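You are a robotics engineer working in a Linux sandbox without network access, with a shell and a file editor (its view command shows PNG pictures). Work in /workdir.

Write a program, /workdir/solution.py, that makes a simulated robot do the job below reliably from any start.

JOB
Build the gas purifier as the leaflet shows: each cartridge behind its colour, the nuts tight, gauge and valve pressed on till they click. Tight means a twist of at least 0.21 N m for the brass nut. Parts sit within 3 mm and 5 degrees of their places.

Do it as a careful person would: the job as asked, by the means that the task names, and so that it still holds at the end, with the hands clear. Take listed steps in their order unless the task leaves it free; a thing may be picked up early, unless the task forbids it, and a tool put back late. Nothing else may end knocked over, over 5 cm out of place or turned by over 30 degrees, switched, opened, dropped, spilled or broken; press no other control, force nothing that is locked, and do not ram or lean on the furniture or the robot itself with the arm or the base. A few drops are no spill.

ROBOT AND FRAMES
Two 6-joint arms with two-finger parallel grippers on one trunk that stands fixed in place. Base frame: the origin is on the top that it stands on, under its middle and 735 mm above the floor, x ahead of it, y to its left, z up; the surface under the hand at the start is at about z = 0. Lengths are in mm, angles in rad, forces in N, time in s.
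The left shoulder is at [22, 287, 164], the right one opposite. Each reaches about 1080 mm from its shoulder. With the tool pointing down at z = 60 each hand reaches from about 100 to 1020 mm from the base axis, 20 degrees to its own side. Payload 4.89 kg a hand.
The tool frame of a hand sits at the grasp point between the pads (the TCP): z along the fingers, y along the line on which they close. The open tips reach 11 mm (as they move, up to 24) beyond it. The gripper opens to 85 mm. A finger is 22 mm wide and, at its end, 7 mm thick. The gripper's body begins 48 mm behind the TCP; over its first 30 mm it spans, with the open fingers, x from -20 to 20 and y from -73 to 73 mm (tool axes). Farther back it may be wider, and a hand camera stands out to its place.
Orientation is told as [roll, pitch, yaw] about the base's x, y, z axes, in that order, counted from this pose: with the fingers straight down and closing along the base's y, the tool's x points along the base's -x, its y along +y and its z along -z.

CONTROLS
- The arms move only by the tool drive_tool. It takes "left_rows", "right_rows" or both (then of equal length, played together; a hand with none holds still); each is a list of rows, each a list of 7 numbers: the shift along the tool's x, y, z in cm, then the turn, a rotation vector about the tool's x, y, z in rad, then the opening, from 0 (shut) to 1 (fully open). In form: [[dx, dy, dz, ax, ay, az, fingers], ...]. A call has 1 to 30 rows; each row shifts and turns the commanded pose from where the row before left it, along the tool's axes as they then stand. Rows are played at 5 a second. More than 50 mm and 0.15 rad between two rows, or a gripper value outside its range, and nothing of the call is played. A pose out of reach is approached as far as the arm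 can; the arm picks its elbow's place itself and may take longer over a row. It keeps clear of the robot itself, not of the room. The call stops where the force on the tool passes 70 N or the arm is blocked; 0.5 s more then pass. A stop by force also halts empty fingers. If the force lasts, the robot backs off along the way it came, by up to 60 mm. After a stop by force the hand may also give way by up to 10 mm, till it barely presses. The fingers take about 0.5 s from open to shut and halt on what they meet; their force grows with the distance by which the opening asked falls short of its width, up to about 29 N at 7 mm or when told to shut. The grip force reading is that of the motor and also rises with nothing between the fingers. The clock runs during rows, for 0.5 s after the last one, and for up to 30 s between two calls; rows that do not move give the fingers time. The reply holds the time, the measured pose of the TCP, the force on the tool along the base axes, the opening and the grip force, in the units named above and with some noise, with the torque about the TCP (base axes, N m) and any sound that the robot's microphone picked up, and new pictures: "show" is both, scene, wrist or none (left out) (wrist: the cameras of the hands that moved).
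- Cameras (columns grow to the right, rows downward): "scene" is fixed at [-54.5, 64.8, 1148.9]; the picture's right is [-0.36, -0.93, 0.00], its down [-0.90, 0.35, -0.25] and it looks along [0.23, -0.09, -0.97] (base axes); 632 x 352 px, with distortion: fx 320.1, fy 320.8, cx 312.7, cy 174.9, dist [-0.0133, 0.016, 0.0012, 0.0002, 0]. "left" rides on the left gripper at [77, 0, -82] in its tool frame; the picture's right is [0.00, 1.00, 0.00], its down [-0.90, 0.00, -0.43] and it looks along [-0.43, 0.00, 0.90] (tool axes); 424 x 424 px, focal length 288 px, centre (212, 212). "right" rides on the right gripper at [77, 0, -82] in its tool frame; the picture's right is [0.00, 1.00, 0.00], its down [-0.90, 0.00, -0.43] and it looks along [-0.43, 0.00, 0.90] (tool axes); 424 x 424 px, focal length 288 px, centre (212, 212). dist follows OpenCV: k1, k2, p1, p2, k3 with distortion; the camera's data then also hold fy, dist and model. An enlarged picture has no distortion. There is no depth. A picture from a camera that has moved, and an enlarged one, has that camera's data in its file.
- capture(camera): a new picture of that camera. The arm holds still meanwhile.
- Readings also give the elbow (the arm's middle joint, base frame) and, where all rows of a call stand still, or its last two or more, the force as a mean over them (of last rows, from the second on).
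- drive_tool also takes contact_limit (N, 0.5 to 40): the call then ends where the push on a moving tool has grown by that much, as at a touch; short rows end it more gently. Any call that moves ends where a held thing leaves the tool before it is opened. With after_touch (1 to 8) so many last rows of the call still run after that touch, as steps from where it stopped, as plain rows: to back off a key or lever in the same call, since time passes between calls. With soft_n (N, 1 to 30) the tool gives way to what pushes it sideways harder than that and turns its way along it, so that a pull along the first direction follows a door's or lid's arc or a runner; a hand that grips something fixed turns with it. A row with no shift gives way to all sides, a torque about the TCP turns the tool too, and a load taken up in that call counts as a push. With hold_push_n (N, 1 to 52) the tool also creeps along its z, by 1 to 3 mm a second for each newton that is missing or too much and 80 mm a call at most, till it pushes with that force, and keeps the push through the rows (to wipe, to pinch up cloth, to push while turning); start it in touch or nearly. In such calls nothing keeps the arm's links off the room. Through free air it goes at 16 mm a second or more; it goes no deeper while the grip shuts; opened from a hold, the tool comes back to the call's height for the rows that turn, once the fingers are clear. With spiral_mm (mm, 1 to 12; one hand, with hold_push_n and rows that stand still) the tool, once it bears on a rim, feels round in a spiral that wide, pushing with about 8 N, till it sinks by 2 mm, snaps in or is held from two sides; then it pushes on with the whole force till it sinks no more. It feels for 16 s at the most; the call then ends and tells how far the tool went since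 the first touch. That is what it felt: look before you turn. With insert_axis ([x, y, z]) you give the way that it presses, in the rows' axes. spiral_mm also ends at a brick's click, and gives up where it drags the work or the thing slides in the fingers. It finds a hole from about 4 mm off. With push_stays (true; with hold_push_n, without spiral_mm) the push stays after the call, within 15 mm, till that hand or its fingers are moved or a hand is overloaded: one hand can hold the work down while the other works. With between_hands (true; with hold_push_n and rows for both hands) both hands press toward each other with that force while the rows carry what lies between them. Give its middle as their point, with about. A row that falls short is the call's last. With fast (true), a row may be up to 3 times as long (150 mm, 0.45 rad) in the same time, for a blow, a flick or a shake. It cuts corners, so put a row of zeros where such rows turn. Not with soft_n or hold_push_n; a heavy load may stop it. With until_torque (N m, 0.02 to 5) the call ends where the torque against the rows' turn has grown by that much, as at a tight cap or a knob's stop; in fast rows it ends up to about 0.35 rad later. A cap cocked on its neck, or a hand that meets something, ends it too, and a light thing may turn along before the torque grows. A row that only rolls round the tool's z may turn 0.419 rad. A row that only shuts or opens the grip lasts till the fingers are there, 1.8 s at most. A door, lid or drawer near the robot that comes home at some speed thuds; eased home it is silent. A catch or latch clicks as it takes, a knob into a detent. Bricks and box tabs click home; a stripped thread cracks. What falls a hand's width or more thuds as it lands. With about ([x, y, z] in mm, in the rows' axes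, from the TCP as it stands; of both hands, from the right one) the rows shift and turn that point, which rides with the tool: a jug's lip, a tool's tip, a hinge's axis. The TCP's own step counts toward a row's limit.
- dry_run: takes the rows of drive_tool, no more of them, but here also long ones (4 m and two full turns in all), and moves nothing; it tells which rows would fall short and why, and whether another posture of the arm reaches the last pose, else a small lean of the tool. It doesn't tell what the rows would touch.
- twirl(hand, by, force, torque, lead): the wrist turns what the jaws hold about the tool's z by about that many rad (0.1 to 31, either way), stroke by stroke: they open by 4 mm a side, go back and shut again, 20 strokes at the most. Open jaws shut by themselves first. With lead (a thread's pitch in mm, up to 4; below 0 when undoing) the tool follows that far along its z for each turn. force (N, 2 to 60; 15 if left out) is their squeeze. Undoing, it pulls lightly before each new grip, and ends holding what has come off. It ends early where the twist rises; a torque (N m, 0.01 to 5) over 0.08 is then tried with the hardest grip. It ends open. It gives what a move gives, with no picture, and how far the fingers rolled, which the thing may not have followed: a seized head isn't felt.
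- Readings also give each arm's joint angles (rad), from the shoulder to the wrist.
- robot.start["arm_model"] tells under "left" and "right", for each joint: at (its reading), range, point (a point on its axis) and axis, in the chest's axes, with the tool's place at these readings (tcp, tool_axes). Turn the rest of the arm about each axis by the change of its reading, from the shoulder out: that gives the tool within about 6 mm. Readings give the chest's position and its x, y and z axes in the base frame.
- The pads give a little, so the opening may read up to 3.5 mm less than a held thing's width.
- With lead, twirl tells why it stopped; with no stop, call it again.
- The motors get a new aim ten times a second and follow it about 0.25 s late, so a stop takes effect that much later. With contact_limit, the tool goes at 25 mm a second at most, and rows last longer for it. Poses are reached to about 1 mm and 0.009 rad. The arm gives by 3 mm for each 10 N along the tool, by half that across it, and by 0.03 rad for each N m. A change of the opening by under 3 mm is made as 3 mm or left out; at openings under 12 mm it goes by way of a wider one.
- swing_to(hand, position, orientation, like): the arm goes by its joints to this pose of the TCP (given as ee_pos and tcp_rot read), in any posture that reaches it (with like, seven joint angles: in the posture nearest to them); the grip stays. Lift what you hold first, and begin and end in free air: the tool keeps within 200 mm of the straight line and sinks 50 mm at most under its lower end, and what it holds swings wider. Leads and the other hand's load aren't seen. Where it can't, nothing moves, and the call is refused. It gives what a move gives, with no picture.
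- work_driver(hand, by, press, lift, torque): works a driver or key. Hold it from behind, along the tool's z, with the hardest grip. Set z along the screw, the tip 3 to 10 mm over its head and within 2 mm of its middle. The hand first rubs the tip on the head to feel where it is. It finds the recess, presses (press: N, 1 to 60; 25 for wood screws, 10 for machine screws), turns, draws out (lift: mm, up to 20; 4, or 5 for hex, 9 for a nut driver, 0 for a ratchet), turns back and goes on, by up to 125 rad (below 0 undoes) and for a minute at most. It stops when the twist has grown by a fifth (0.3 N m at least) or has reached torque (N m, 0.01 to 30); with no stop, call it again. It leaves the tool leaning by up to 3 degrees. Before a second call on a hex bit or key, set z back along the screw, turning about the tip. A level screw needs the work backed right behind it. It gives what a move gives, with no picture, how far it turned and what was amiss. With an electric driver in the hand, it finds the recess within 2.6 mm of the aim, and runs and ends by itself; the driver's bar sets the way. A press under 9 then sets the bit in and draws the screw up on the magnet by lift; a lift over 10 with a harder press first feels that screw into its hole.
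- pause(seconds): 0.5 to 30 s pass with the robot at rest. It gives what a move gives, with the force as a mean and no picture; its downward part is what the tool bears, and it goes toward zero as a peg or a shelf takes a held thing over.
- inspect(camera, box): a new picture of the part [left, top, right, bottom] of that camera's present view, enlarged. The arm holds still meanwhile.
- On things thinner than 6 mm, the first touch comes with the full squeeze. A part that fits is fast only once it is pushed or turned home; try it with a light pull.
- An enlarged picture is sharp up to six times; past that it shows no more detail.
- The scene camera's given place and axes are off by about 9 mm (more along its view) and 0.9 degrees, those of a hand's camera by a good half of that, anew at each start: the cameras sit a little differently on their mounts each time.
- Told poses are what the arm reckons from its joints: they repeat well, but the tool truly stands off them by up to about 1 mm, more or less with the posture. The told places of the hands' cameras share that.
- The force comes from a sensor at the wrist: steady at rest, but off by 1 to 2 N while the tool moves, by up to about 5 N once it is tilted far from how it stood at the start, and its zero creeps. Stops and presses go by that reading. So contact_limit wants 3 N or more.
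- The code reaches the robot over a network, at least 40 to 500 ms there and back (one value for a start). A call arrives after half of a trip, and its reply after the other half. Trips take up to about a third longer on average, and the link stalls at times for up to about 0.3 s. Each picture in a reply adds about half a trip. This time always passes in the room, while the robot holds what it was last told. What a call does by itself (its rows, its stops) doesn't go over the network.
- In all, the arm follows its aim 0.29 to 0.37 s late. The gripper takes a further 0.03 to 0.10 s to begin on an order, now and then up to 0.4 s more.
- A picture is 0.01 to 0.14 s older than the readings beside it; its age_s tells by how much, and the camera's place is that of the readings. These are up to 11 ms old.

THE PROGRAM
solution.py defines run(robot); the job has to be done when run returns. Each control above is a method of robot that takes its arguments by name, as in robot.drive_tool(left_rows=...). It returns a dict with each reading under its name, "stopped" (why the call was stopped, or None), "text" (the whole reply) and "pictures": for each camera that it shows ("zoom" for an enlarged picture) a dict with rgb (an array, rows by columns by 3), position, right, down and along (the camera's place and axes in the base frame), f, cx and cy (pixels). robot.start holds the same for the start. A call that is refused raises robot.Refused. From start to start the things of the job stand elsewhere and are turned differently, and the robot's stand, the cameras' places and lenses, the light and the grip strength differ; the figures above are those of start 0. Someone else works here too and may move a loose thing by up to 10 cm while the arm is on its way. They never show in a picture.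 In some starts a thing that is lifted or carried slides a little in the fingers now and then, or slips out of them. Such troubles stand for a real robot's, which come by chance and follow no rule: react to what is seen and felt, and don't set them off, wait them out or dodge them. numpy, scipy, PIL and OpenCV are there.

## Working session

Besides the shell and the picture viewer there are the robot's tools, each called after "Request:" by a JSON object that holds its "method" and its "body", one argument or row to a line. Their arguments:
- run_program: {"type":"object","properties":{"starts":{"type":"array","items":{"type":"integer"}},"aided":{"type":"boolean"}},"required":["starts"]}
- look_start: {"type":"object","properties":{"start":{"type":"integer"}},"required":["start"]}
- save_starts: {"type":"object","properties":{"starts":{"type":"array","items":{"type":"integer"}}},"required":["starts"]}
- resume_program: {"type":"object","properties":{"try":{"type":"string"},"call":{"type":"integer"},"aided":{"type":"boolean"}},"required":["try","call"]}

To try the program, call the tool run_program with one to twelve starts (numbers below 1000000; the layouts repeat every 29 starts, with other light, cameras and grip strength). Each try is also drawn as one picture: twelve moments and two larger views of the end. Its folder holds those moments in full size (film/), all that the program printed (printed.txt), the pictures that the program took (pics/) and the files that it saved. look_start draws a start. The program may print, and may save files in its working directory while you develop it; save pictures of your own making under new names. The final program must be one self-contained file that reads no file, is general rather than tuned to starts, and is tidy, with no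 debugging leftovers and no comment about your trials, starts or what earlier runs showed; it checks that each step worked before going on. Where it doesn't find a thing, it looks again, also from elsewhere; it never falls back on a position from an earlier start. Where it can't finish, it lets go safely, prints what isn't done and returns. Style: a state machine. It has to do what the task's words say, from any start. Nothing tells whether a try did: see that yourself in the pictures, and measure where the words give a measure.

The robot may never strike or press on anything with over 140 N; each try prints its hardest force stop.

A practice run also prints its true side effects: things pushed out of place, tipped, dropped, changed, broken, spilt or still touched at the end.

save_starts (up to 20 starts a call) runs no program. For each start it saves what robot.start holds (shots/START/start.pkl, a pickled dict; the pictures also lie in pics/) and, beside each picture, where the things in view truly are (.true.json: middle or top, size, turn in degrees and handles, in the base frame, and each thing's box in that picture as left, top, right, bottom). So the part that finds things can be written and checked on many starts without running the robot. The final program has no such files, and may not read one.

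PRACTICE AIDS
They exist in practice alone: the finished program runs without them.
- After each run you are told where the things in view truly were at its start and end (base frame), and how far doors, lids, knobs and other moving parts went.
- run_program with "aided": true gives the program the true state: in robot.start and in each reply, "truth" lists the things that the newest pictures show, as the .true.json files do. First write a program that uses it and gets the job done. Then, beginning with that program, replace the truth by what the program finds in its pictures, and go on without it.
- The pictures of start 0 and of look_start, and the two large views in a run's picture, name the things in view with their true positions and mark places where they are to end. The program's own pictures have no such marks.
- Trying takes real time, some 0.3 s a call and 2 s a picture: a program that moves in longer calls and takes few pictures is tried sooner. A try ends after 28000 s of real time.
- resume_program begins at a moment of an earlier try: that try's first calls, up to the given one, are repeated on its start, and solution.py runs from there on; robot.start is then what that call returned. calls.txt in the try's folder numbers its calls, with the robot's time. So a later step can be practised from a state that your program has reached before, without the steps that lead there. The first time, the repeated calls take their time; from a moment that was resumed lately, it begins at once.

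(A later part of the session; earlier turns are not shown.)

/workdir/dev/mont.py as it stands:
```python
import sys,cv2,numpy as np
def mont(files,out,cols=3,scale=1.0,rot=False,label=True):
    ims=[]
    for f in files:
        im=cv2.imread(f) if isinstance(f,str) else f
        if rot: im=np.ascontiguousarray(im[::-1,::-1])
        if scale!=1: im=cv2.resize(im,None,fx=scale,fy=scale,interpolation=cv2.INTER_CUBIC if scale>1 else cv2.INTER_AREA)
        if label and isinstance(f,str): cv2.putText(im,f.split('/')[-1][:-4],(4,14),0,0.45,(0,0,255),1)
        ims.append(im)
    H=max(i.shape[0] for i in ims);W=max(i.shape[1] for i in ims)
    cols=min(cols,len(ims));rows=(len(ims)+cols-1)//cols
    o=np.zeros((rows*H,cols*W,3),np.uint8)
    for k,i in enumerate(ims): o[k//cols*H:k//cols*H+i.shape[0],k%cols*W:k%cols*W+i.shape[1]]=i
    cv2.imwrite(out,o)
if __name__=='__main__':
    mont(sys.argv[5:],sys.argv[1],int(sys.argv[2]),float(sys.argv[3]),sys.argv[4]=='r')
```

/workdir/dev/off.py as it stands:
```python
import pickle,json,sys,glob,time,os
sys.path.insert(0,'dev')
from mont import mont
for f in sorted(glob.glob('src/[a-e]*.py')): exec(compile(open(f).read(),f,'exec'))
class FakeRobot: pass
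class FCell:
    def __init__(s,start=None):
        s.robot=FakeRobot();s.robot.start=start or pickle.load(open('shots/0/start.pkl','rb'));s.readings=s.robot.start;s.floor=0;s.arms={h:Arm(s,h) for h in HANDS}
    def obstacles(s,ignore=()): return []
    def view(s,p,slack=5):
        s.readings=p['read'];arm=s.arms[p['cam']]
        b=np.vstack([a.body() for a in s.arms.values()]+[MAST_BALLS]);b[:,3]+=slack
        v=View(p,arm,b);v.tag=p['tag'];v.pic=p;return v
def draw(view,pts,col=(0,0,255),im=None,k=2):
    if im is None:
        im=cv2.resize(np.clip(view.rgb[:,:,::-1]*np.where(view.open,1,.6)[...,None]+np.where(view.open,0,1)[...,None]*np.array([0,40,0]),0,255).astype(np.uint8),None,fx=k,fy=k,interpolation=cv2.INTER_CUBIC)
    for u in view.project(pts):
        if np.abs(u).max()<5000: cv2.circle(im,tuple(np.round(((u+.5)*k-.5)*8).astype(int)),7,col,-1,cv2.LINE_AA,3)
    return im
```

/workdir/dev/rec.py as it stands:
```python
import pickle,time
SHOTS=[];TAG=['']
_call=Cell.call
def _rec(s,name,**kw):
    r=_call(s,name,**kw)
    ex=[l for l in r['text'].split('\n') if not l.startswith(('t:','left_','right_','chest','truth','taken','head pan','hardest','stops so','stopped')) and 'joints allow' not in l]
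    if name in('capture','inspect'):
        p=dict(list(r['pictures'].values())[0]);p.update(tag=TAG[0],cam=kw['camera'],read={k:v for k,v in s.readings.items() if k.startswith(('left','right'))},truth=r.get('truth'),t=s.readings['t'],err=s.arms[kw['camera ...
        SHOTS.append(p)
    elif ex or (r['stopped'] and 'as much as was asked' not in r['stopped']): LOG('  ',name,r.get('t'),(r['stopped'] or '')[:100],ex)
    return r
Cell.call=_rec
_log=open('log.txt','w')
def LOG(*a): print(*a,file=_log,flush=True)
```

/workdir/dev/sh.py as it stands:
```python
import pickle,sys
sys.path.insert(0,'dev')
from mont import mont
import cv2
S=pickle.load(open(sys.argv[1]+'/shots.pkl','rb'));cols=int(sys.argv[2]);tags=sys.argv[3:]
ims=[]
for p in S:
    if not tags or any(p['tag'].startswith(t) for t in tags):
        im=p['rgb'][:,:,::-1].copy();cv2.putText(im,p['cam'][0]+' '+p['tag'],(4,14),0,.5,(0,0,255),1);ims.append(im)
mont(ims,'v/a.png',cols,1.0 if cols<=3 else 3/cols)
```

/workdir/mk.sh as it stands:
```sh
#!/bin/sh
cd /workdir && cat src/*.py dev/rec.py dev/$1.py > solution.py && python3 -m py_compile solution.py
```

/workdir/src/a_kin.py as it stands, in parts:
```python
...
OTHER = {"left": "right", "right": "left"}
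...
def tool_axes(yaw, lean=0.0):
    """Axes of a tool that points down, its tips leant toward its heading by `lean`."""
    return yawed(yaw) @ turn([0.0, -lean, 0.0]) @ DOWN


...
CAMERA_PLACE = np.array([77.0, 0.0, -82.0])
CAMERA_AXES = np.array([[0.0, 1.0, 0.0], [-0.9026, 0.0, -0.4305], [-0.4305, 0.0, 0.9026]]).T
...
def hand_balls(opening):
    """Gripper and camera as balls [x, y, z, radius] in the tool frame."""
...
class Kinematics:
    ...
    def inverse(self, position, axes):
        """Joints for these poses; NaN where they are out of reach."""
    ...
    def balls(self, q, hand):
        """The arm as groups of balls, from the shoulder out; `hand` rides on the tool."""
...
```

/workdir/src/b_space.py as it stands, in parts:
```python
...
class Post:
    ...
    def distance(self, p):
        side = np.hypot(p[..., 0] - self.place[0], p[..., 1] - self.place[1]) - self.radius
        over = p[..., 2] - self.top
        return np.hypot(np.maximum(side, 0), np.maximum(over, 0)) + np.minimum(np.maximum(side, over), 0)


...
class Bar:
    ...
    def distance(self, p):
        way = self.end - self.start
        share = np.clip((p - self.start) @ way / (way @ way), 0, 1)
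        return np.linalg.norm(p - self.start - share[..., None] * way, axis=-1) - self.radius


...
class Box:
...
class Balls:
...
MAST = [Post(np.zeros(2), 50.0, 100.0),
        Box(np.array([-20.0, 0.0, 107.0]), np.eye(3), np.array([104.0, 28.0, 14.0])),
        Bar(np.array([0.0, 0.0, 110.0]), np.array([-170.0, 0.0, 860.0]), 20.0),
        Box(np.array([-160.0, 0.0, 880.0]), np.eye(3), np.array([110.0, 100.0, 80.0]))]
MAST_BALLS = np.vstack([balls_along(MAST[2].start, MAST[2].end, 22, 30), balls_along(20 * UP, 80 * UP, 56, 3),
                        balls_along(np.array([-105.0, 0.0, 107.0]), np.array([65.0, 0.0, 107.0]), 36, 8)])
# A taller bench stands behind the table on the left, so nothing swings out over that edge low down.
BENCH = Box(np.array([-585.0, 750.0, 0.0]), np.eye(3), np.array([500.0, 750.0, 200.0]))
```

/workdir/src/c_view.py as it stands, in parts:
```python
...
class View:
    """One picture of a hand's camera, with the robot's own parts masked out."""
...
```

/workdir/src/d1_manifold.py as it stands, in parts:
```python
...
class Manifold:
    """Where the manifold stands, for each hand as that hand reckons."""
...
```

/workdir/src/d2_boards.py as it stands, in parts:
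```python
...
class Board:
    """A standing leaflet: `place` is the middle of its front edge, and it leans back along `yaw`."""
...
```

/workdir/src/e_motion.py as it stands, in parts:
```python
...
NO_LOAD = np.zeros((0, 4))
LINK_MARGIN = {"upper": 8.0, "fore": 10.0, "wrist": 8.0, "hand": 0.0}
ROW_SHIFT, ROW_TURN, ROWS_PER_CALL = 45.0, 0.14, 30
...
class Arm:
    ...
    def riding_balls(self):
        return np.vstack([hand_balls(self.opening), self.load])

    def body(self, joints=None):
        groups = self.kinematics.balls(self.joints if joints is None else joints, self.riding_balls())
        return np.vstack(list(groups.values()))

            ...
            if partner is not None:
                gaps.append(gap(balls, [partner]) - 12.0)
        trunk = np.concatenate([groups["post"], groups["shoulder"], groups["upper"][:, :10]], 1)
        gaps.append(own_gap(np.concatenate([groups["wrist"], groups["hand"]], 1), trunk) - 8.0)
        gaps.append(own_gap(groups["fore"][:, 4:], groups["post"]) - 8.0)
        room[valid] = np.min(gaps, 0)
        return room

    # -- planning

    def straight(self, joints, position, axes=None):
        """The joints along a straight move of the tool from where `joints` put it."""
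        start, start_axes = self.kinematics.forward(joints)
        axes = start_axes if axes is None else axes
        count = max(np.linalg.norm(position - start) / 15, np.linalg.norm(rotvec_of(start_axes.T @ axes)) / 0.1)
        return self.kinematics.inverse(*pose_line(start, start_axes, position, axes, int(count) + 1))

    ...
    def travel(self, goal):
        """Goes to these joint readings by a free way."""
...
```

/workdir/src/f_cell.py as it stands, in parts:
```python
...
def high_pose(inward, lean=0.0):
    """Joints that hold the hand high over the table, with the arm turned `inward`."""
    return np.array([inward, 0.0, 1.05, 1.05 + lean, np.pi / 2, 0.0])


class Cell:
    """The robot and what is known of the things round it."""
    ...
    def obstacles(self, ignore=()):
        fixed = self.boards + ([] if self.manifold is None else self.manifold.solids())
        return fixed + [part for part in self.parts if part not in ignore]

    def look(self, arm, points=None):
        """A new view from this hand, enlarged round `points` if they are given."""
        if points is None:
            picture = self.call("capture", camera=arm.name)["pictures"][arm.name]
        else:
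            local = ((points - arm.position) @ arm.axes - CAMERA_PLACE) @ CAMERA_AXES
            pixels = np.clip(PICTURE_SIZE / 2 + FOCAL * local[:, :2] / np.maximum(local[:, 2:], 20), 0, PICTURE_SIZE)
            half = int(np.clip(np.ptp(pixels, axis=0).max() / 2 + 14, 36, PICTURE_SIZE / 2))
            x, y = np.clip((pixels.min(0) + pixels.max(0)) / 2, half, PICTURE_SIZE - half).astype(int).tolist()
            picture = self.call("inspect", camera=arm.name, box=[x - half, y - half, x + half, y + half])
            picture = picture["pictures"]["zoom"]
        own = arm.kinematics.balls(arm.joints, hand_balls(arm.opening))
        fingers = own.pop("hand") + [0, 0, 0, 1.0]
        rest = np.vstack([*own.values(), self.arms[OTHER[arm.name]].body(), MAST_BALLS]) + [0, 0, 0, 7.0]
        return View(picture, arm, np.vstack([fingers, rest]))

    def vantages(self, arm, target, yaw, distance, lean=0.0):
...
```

```bash
cd /workdir && cat > dev/t_pr2.py <<'E'
__name__='x'
exec(open('dev/t_pr.py').read())
H=hand_balls(0)
def gaps(q):
    g=KR.balls(q,H);g['elbow']=g['upper'][10:];g['upper']=g['upper'][:10];h=g.pop('hand');g['cam']=h[4:6];g['body']=h[:4];g['fing']=h[6:];o={}
    for a in('fore','wrist','cam','body','fing'):
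        for b in('post','shoulder','upper'):
            A=g[a][4:] if a=='fore' else g[a]
            o[a+'-'+b]=(np.linalg.norm(A[:,None,:3]-g[b][None,:,:3],axis=2)-A[:,None,3]-g[b][None,:,3]).min()
        o[a+'-mast']=min((s.distance(g[a][:,:3])-g[a][:,3]).min() for s in MAST)
    for a in('cam','body','fing'): o[a+'-fore']=(np.linalg.norm(g[a][:,None,:3]-g['fore'][None,:,:3],axis=2)-g[a][:,None,3]-g['fore'][None,:,3]).min()
    return o
R=collections.defaultdict(list);OK=collections.defaultdict(lambda:999)
for d in D:
    if d['tag']!='self': continue
    k=d['k']
    if k is not None and k>0:
        o=gaps(d['Q'][k]);n=min(o,key=o.get);R[n].append('%d(z%d,j3 %.2f)'%(o[n],d['P'][0][2],d['Q'][k][2]))
    if k is None or k>0:
        for q in d['Q'][:k]:
            for n,v in gaps(q).items(): OK[n]=min(OK[n],v)
    else: R['early'].append(k)
for n in R: print(n,*R[n])
print({n:int(v) for n,v in OK.items()})
E
python3 dev/t_pr2.py
```

```text
Counter({('self', "the arm would meet the robot's body"): 107, ('self', 'ok'): 23, ('w2', 'the arm would meet the other arm'): 22, ('mast', "the arm would meet the robot's body"): 13, ('w3', 'the arm would meet the other arm'): 12, ('w3', 'ok'): 10, ('upper', 'the arm would meet the other arm'): 9, ('mast', 'ok'): 9, ('elbow', 'the arm would meet the other arm'): 3})
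fore-mast 61(z220,j3 2.49) 26(z220,j3 2.39) 23(z220,j3 2.50) 48(z220,j3 2.40) 20(z220,j3 2.40)
fing-shoulder 20(z220,j3 2.40) 20(z220,j3 2.40) 61(z220,j3 2.39) 14(z130,j3 2.63) 24(z80,j3 2.69) 20(z130,j3 2.71) 12(z80,j3 2.78) 23(z130,j3 2.62) 21(z220,j3 2.24) 16(z220,j3 2.25) 15(z80,j3 2.75) 15(z130,j3 2.61) 20(z220,j3 2.40) 20(z220,j3 2.40) 15(z80,j3 2.75) 19(z220,j3 2.40) 16(z80,j3 2.75) -4(z220,j3 2.40) 20(z130,j3 2.63) 43(z130,j3 2.62) 36(z130,j3 2.62) 26(z80,j3 2.69) 25(z80,j3 2.70) 17(z130,j3 2.53) 27(z130,j3 2.48) 14(z80,j3 2.75) 20(z220,j3 2.40) 15(z130,j3 2.51) 19(z130,j3 2.58) 13(z80,j3 2.75) 24(z80,j3 2.75) 19(z220,j3 2.40) 21(z220,j3 2.40) 19(z220,j3 2.40) 3(z220,j3 2.35) 71(z220,j3 2.39) 19(z220,j3 2.28) 18(z80,j3 2.75) 20(z220,j3 2.40) 18(z130,j3 2.61) 22(z80,j3 2.70) 14(z80,j3 2.74) 9(z80,j3 2.76) 21(z220,j3 2.40) 17(z80,j3 2.75) 16(z130,j3 2.62) 19(z220,j3 2.40) 24(z130,j3 2.63) 10(z220,j3 2.27) 11(z220,j3 2.36) 15(z80,j3 2.75) 21(z130,j3 2.40) 24(z130,j3 2.63) 16(z80,j3 2.75) 21(z130,j3 2.63) 19(z220,j3 2.40) 24(z130,j3 2.48) 20(z130,j3 2.58) 20(z130,j3 2.51) 5(z130,j3 2.68) 18(z80,j3 2.75) 18(z80,j3 2.75) 13(z80,j3 2.78) -1(z220,j3 2.38) 24(z130,j3 2.62) 20(z220,j3 2.40) 27(z130,j3 2.58) 19(z220,j3 2.24) 21(z220,j3 2.40) 26(z130,j3 2.63)
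cam-shoulder 5(z80,j3 2.73) 9(z80,j3 2.72) -6(z80,j3 2.64) 4(z80,j3 2.73) 6(z80,j3 2.63) 7(z80,j3 2.72) 7(z130,j3 2.56) 4(z130,j3 2.62) 0(z130,j3 2.62) 0(z80,j3 2.62) 7(z80,j3 2.72) 4(z80,j3 2.56) -9(z80,j3 2.75) 8(z80,j3 2.75) 6(z80,j3 2.58) 0(z130,j3 2.63) 0(z80,j3 2.65) 2(z130,j3 2.63) -7(z80,j3 2.67) 5(z80,j3 2.62) -2(z80,j3 2.73) 7(z80,j3 2.60) -3(z80,j3 2.75)
wrist-upper 26(z80,j3 2.79) 27(z80,j3 2.79) 26(z80,j3 2.79) 25(z80,j3 2.79) 26(z80,j3 2.78) 25(z80,j3 2.78)
fore-upper 75(z220,j3 2.39) 68(z220,j3 2.48)
body-shoulder 36(z80,j3 2.75)
{'fore-post': 31, 'fore-shoulder': 52, 'fore-upper': 47, 'fore-mast': 26, 'wrist-post': 33, 'wrist-shoulder': 35, 'wrist-upper': 29, 'wrist-mast': 68, 'cam-post': 17, 'cam-shoulder': -1, 'cam-upper': 19, 'cam-mast': 62, 'body-post': 32, 'body-shoulder': 26, 'body-upper': 43, 'body-mast': 50, 'fing-post': 21, 'fing-shoulder': 7, 'fing-upper': 31, 'fing-mast': 45, 'cam-fore': 22, 'body-fore': 62, 'fing-fore': 81}
```

```bash
cd /workdir
python3 - <<'E'
s=open('src/b_space.py').read()
s=s.replace("Box(np.array([-585.0, 750.0, 0.0]), np.eye(3), np.array([500.0, 750.0, 200.0]))","Box(np.array([-597.0, 1075.0, 0.0]), np.eye(3), np.array([500.0, 750.0, 190.0]))")
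open('src/b_space.py','w').write(s)
s=open('src/e_motion.py').read()
s=s.replace('''LINK_MARGIN = {"upper": 8.0, "fore": 10.0, "wrist": 8.0, "hand": 0.0}''','''LINK_HULL = {"post": 6.0, "shoulder": 22.0, "upper": 28.0, "fore": 16.0, "wrist": 6.0, "hand": 0.0}''')
a=s.index("    def body(self");b=s.index("    # -- planning")
s=s[:a]+'''    def hull(self, joints, riding):
        """The arm's groups of balls, grown to the size with which the links meet things."""
        groups = self.kinematics.balls(joints, riding)
        return {name: balls + [0, 0, 0, LINK_HULL[name]] for name, balls in groups.items()}

    def clearance(self, joints, riding=None, ignore=(), other_joints=None, floor=0.0):
        """Room left round the arm at each of these joint readings; below zero is a collision."""
        joints = np.atleast_2d(joints)
        room = np.full(len(joints), -np.inf)
        valid = ~np.isnan(joints).any(1)
        if not valid.any():
            return room
        groups = self.hull(joints[valid], self.riding_balls() if riding is None else riding)
        other = self.cell.arms[OTHER[self.name]]
        partner = other.hull(other.joints if other_joints is None else other_joints, other.riding_balls())
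        things = MAST + [BENCH, Balls(np.vstack(list(partner.values())))] + self.cell.obstacles(ignore)

        def gap(balls):
            return np.min([(thing.distance(balls[..., :3]) - balls[..., 3]).min(1) for thing in things], 0)

        def own_gap(first, second):
            apart = np.linalg.norm(first[:, :, None, :3] - second[:, None, :, :3], axis=-1)
            return (apart - first[:, :, None, 3] - second[:, None, :, 3]).min((1, 2))

        trunk = np.concatenate([groups["shoulder"], groups["upper"][:, :10]], 1)
        outer = np.concatenate([groups["wrist"], groups["hand"]], 1)
        reaching = np.concatenate([groups["upper"][:, 3:], groups["fore"], outer], 1)
        gaps = [gap(reaching), (reaching[..., 2] - reaching[..., 3]).min(1) - max(floor, self.cell.floor)]
        # The robot knows these gaps exactly, so a few millimetres are as good as ample room.
        for exact in (gap(trunk[:, :8]), own_gap(outer, np.concatenate([groups["post"], trunk], 1)),
                      own_gap(groups["fore"][:, 4:], groups["post"])):
            gaps.append(5.0 * exact)
        room[valid] = np.min(gaps, 0)
        return room

'''+s[b:]
open('src/e_motion.py','w').write(s)
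s=open('src/f_cell.py').read()
s=s.replace('''        own = arm.kinematics.balls(arm.joints, hand_balls(arm.opening))
        fingers = own.pop("hand") + [0, 0, 0, 1.0]
        rest = np.vstack([*own.values(), self.arms[OTHER[arm.name]].body(), MAST_BALLS]) + [0, 0, 0, 7.0]
        return View(picture, arm, np.vstack([fingers, rest]))
''','''        return View(picture, arm, self.robot_balls(arm))

    def robot_balls(self, arm):
        """All of the robot that may show in this hand's pictures."""
        own, other = (a.kinematics.balls(a.joints, hand_balls(a.opening)) for a in (arm, self.arms[OTHER[arm.name]]))
        fingers = own.pop("hand") + [0, 0, 0, 1.0]
        return np.vstack([fingers, np.vstack([*own.values(), *other.values(), MAST_BALLS]) + [0, 0, 0, 7.0]])
''')
open('src/f_cell.py','w').write(s)
E
cat > dev/p3.py <<'E'
def run(robot):
    c=Cell(robot);L,R=c.arms['left'],c.arms['right']
    for a in c.arms.values(): a.travel(high_pose(a.joints[0]))
    L.travel(np.array([0.3,0,0.5,0.5,np.pi/2,0]));c.floor=0
    c.boards=[Board(np.array([481.,6,0]),0.08,214)];c.manifold=Manifold([304,-120,0])
    try:
        for yaw,T in((0.9,(420,-330,15)),(1.5,(420,-330,15))):
            ax=tool_axes(yaw,0.85);p=np.array(T)-ax@(270*CAMERA_AXES[:,2]+CAMERA_PLACE);q=R.kinematics.inverse(p,ax);print(p,R.clearance(q));R.travel(q)
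            for n,t in(('nut',(380,-327,9)),('gauge',(420,-267,18)),('valve',(373,-429,20)),('lid',(525,-289,10))):
                TAG[0]=n;c.look(R,np.array(t)+np.array([[0,0,-5.],[0,0,5]]))
    finally: pickle.dump(SHOTS,open('shots.pkl','wb'))
E
./mk.sh p3
```

```text
(no output)
```

Request:
{"method": "run_program", "body": {
  "starts": [8]
}}

```text
start 8: the program crashed; ended at 0 s after 0 calls; force stops 0; side effects: none; picture: runs/019_start8/film.png
truly, at the start (base frame, mm): drying cartridge middle [268.0, 171.0, 42.0], turned 11.0 degrees; column sleeve middle [343.0, 70.0, 50.0], turned 79.0 degrees; column lid middle [525.0, -289.0, 11.0], turned -87.0 degrees; oxygen cartridge middle [228.0, 268.0, 42.0], turned -104.0 degrees; column sleeve middle [113.0, 93.0, 50.0], turned 37.0 degrees; column lid middle [135.0, -72.0, 11.0], turned -47.0 degrees; carbon cartridge middle [172.0, 4.0, 42.0], turned 89.0 degrees; column sleeve middle [269.0, 350.0, 50.0], turned -52.0 degrees; brass nut middle [252.0, -345.0, 9.0], turned -54.0 degrees; brass nut middle [380.0, -327.0, 9.0], turned 76.0 degrees; pressure gauge middle [420.0, -267.0, 18.0], turned 48.0 degrees; relief valve middle [373.0, -429.0, 20.0], turned -100.0 degrees; purifier leaflet middle [573.0, 10.0, 133.0], turned -86.0 degrees; pellet case middle [620.0, -520.0, 9.0], turned -8.0 degrees; brown sample box lid flap middle [704.0, -570.0, 2.0], turned to 0.0 degrees (shut 90.0, open 0.0); brown sample box right lid wing middle [792.0, -475.0, 2.0], turned to 0.0 degrees (shut 90.0, open 0.0)
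truly, at the end (base frame, mm): drying cartridge middle [268.0, 171.0, 42.0], turned 11.0 degrees; column sleeve middle [343.0, 70.0, 50.0], turned 79.0 degrees; column lid middle [525.0, -289.0, 11.0], turned -87.0 degrees; oxygen cartridge middle [228.0, 268.0, 42.0], turned -104.0 degrees; column sleeve middle [113.0, 93.0, 50.0], turned 37.0 degrees; column lid middle [135.0, -72.0, 11.0], turned -47.0 degrees; carbon cartridge middle [172.0, 4.0, 42.0], turned 89.0 degrees; column sleeve middle [269.0, 350.0, 50.0], turned -52.0 degrees; brass nut middle [252.0, -345.0, 9.0], turned -54.0 degrees; brass nut middle [380.0, -327.0, 9.0], turned 76.0 degrees; pressure gauge middle [420.0, -267.0, 18.0], turned 48.0 degrees; relief valve middle [373.0, -429.0, 20.0], turned -100.0 degrees; purifier leaflet middle [573.0, 10.0, 133.0], turned -86.0 degrees; pellet case middle [620.0, -520.0, 9.0], turned -8.0 degrees; brown sample box lid flap middle [704.0, -570.0, 2.0], turned to 0.0 degrees (shut 90.0, open 0.0); brown sample box right lid wing middle [792.0, -475.0, 2.0], turned to 0.0 degrees (shut 90.0, open 0.0)
truly, parts that move: brown sample box lid flap turns from 90 (shut) to 0 (open) degrees: 0 at the start, 0 to 0 on the way, 0 at the end; brown sample box right lid wing turns from 90 (shut) to 0 (open) degrees: 0 at the start, 0 to 0 on the way, 0 at the end
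Traceback (most recent call last):
  File "solution.py", line 1038, in run
    for a in c.arms.values(): a.travel(high_pose(a.joints[0]))
                              ~~~~~~~~^^^^^^^^^^^^^^^^^^^^^^^^
  File "solution.py", line 929, in travel
    raise Trouble(f"the {self.name} arm finds no free way")
<run_path>.Trouble: the left arm finds no free way
```

```bash
cd /workdir && python3 dev/sh.py runs/019_start8 4
```

```text
Traceback (most recent call last):
  File "/workdir/dev/sh.py", line 5, in <module>
    S=pickle.load(open(sys.argv[1]+'/shots.pkl','rb'));cols=int(sys.argv[2]);tags=sys.argv[3:]
                  ~~~~^^^^^^^^^^^^^^^^^^^^^^^^^^^^^^^
FileNotFoundError: [Errno 2] No such file or directory: 'runs/019_start8/shots.pkl'
```

View /workdir/v/a.png

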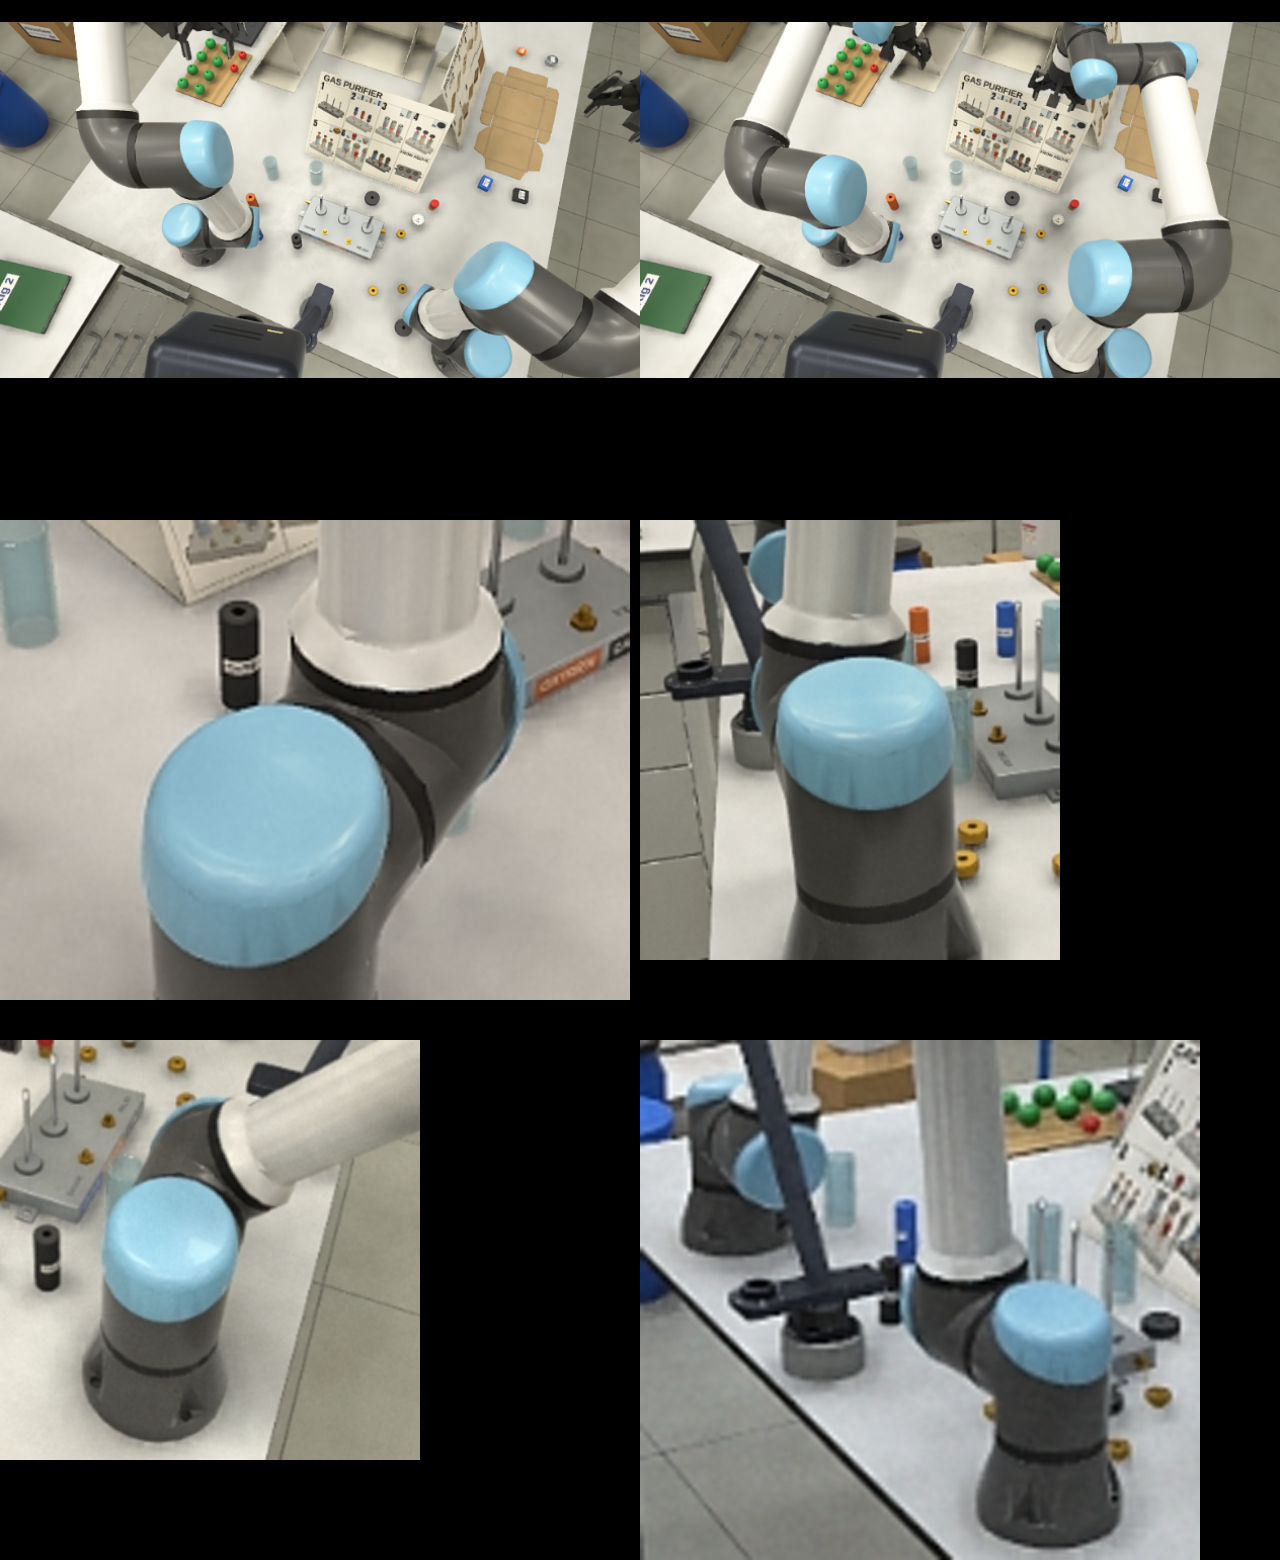

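```bash
cd /workdir && ls -la . src dev && wc -l src/*.py
```

```text
.:
total 100
drwxr-xr-x 10 agent agent  4096 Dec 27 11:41 .
drwxr-xr-x 22 root  root   4096 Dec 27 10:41 ..
drwxr-xr-x  2 agent agent  4096 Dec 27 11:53 __pycache__
drwxr-xr-x  2 agent agent  4096 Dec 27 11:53 dev
-rwxr-xr-x  1 agent agent   110 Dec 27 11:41 mk.sh
drwxr-xr-x  2 agent agent  4096 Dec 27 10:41 pics
drwxr-xr-x 33 agent agent  4096 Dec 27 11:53 runs
drwxr-xr-x 38 agent agent  4096 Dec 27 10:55 shots
-rw-r--r--  1 agent agent 49427 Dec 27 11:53 solution.py
drwxr-xr-x  2 agent agent  4096 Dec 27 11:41 src
drwxr-xr-x  3 agent agent  4096 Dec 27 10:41 start0
drwxr-xr-x  2 agent agent  4096 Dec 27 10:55 v

dev:
total 132
drwxr-xr-x  2 agent agent 4096 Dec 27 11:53 .
drwxr-xr-x 10 agent agent 4096 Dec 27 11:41 ..
-rw-r--r--  1 agent agent 1382 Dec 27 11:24 cell0.py
-rw-r--r--  1 agent agent 4102 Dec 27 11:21 cell1.py
-rw-r--r--  1 agent agent  930 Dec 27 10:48 e1.py
-rw-r--r--  1 agent agent 1320 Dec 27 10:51 e2.py
-rw-r--r--  1 agent agent  486 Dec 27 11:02 e3.py
-rw-r--r--  1 agent agent   87 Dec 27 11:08 e4.py
-rw-r--r--  1 agent agent  802 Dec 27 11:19 e5.py
-rw-r--r--  1 agent agent  795 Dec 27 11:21 e6.py
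-rw-r--r--  1 agent agent  970 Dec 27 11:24 e7.py
-rw-r--r--  1 agent agent  800 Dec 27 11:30 e8.py
-rw-r--r--  1 agent agent 1171 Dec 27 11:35 e9.py
-rw-r--r--  1 agent agent 1214 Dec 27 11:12 lay.py
-rw-r--r--  1 agent agent 1377 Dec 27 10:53 m1.py
-rw-r--r--  1 agent agent  873 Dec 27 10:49 mont.py
-rw-r--r--  1 agent agent 1092 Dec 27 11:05 off.py
-rw-r--r--  1 agent agent  759 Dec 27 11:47 p1.py
-rw-r--r--  1 agent agent 2222 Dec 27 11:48 p2.py
-rw-r--r--  1 agent agent  751 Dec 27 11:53 p3.py
-rw-r--r--  1 agent agent  818 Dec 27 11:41 rec.py
-rw-r--r--  1 agent agent 1595 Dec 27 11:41 s1.py
-rw-r--r--  1 agent agent  417 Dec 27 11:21 sh.py
-rw-r--r--  1 agent agent 1011 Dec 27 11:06 t_brd.py
-rw-r--r--  1 agent agent 2457 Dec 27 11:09 t_geo.py
-rw-r--r--  1 agent agent 1259 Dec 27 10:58 t_kin.py
-rw-r--r--  1 agent agent  489 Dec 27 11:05 t_man.py
-rw-r--r--  1 agent agent 1240 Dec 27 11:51 t_pr.py
-rw-r--r--  1 agent agent 1194 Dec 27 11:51 t_pr2.py
-rw-r--r--  1 agent agent  494 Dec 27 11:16 t_rt.py
-rw-r--r--  1 agent agent 1055 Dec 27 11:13 t_tip.py
-rw-r--r--  1 agent agent 2767 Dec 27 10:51 xlib.py

src:
total 68
drwxr-xr-x  2 agent agent  4096 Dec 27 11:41 .
drwxr-xr-x 10 agent agent  4096 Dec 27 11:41 ..
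-rw-r--r--  1 agent agent  7733 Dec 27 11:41 a_kin.py
-rw-r--r--  1 agent agent  2316 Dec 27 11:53 b_space.py
-rw-r--r--  1 agent agent 12853 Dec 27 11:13 c_view.py
-rw-r--r--  1 agent agent  7130 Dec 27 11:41 d1_manifold.py
-rw-r--r--  1 agent agent  4693 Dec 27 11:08 d2_boards.py
-rw-r--r--  1 agent agent  9461 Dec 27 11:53 e_motion.py
-rw-r--r--  1 agent agent  3672 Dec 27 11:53 f_cell.py
  186 src/a_kin.py
   64 src/b_space.py
  268 src/c_view.py
  139 src/d1_manifold.py
   94 src/d2_boards.py
  196 src/e_motion.py
   74 src/f_cell.py
 1021 total
```

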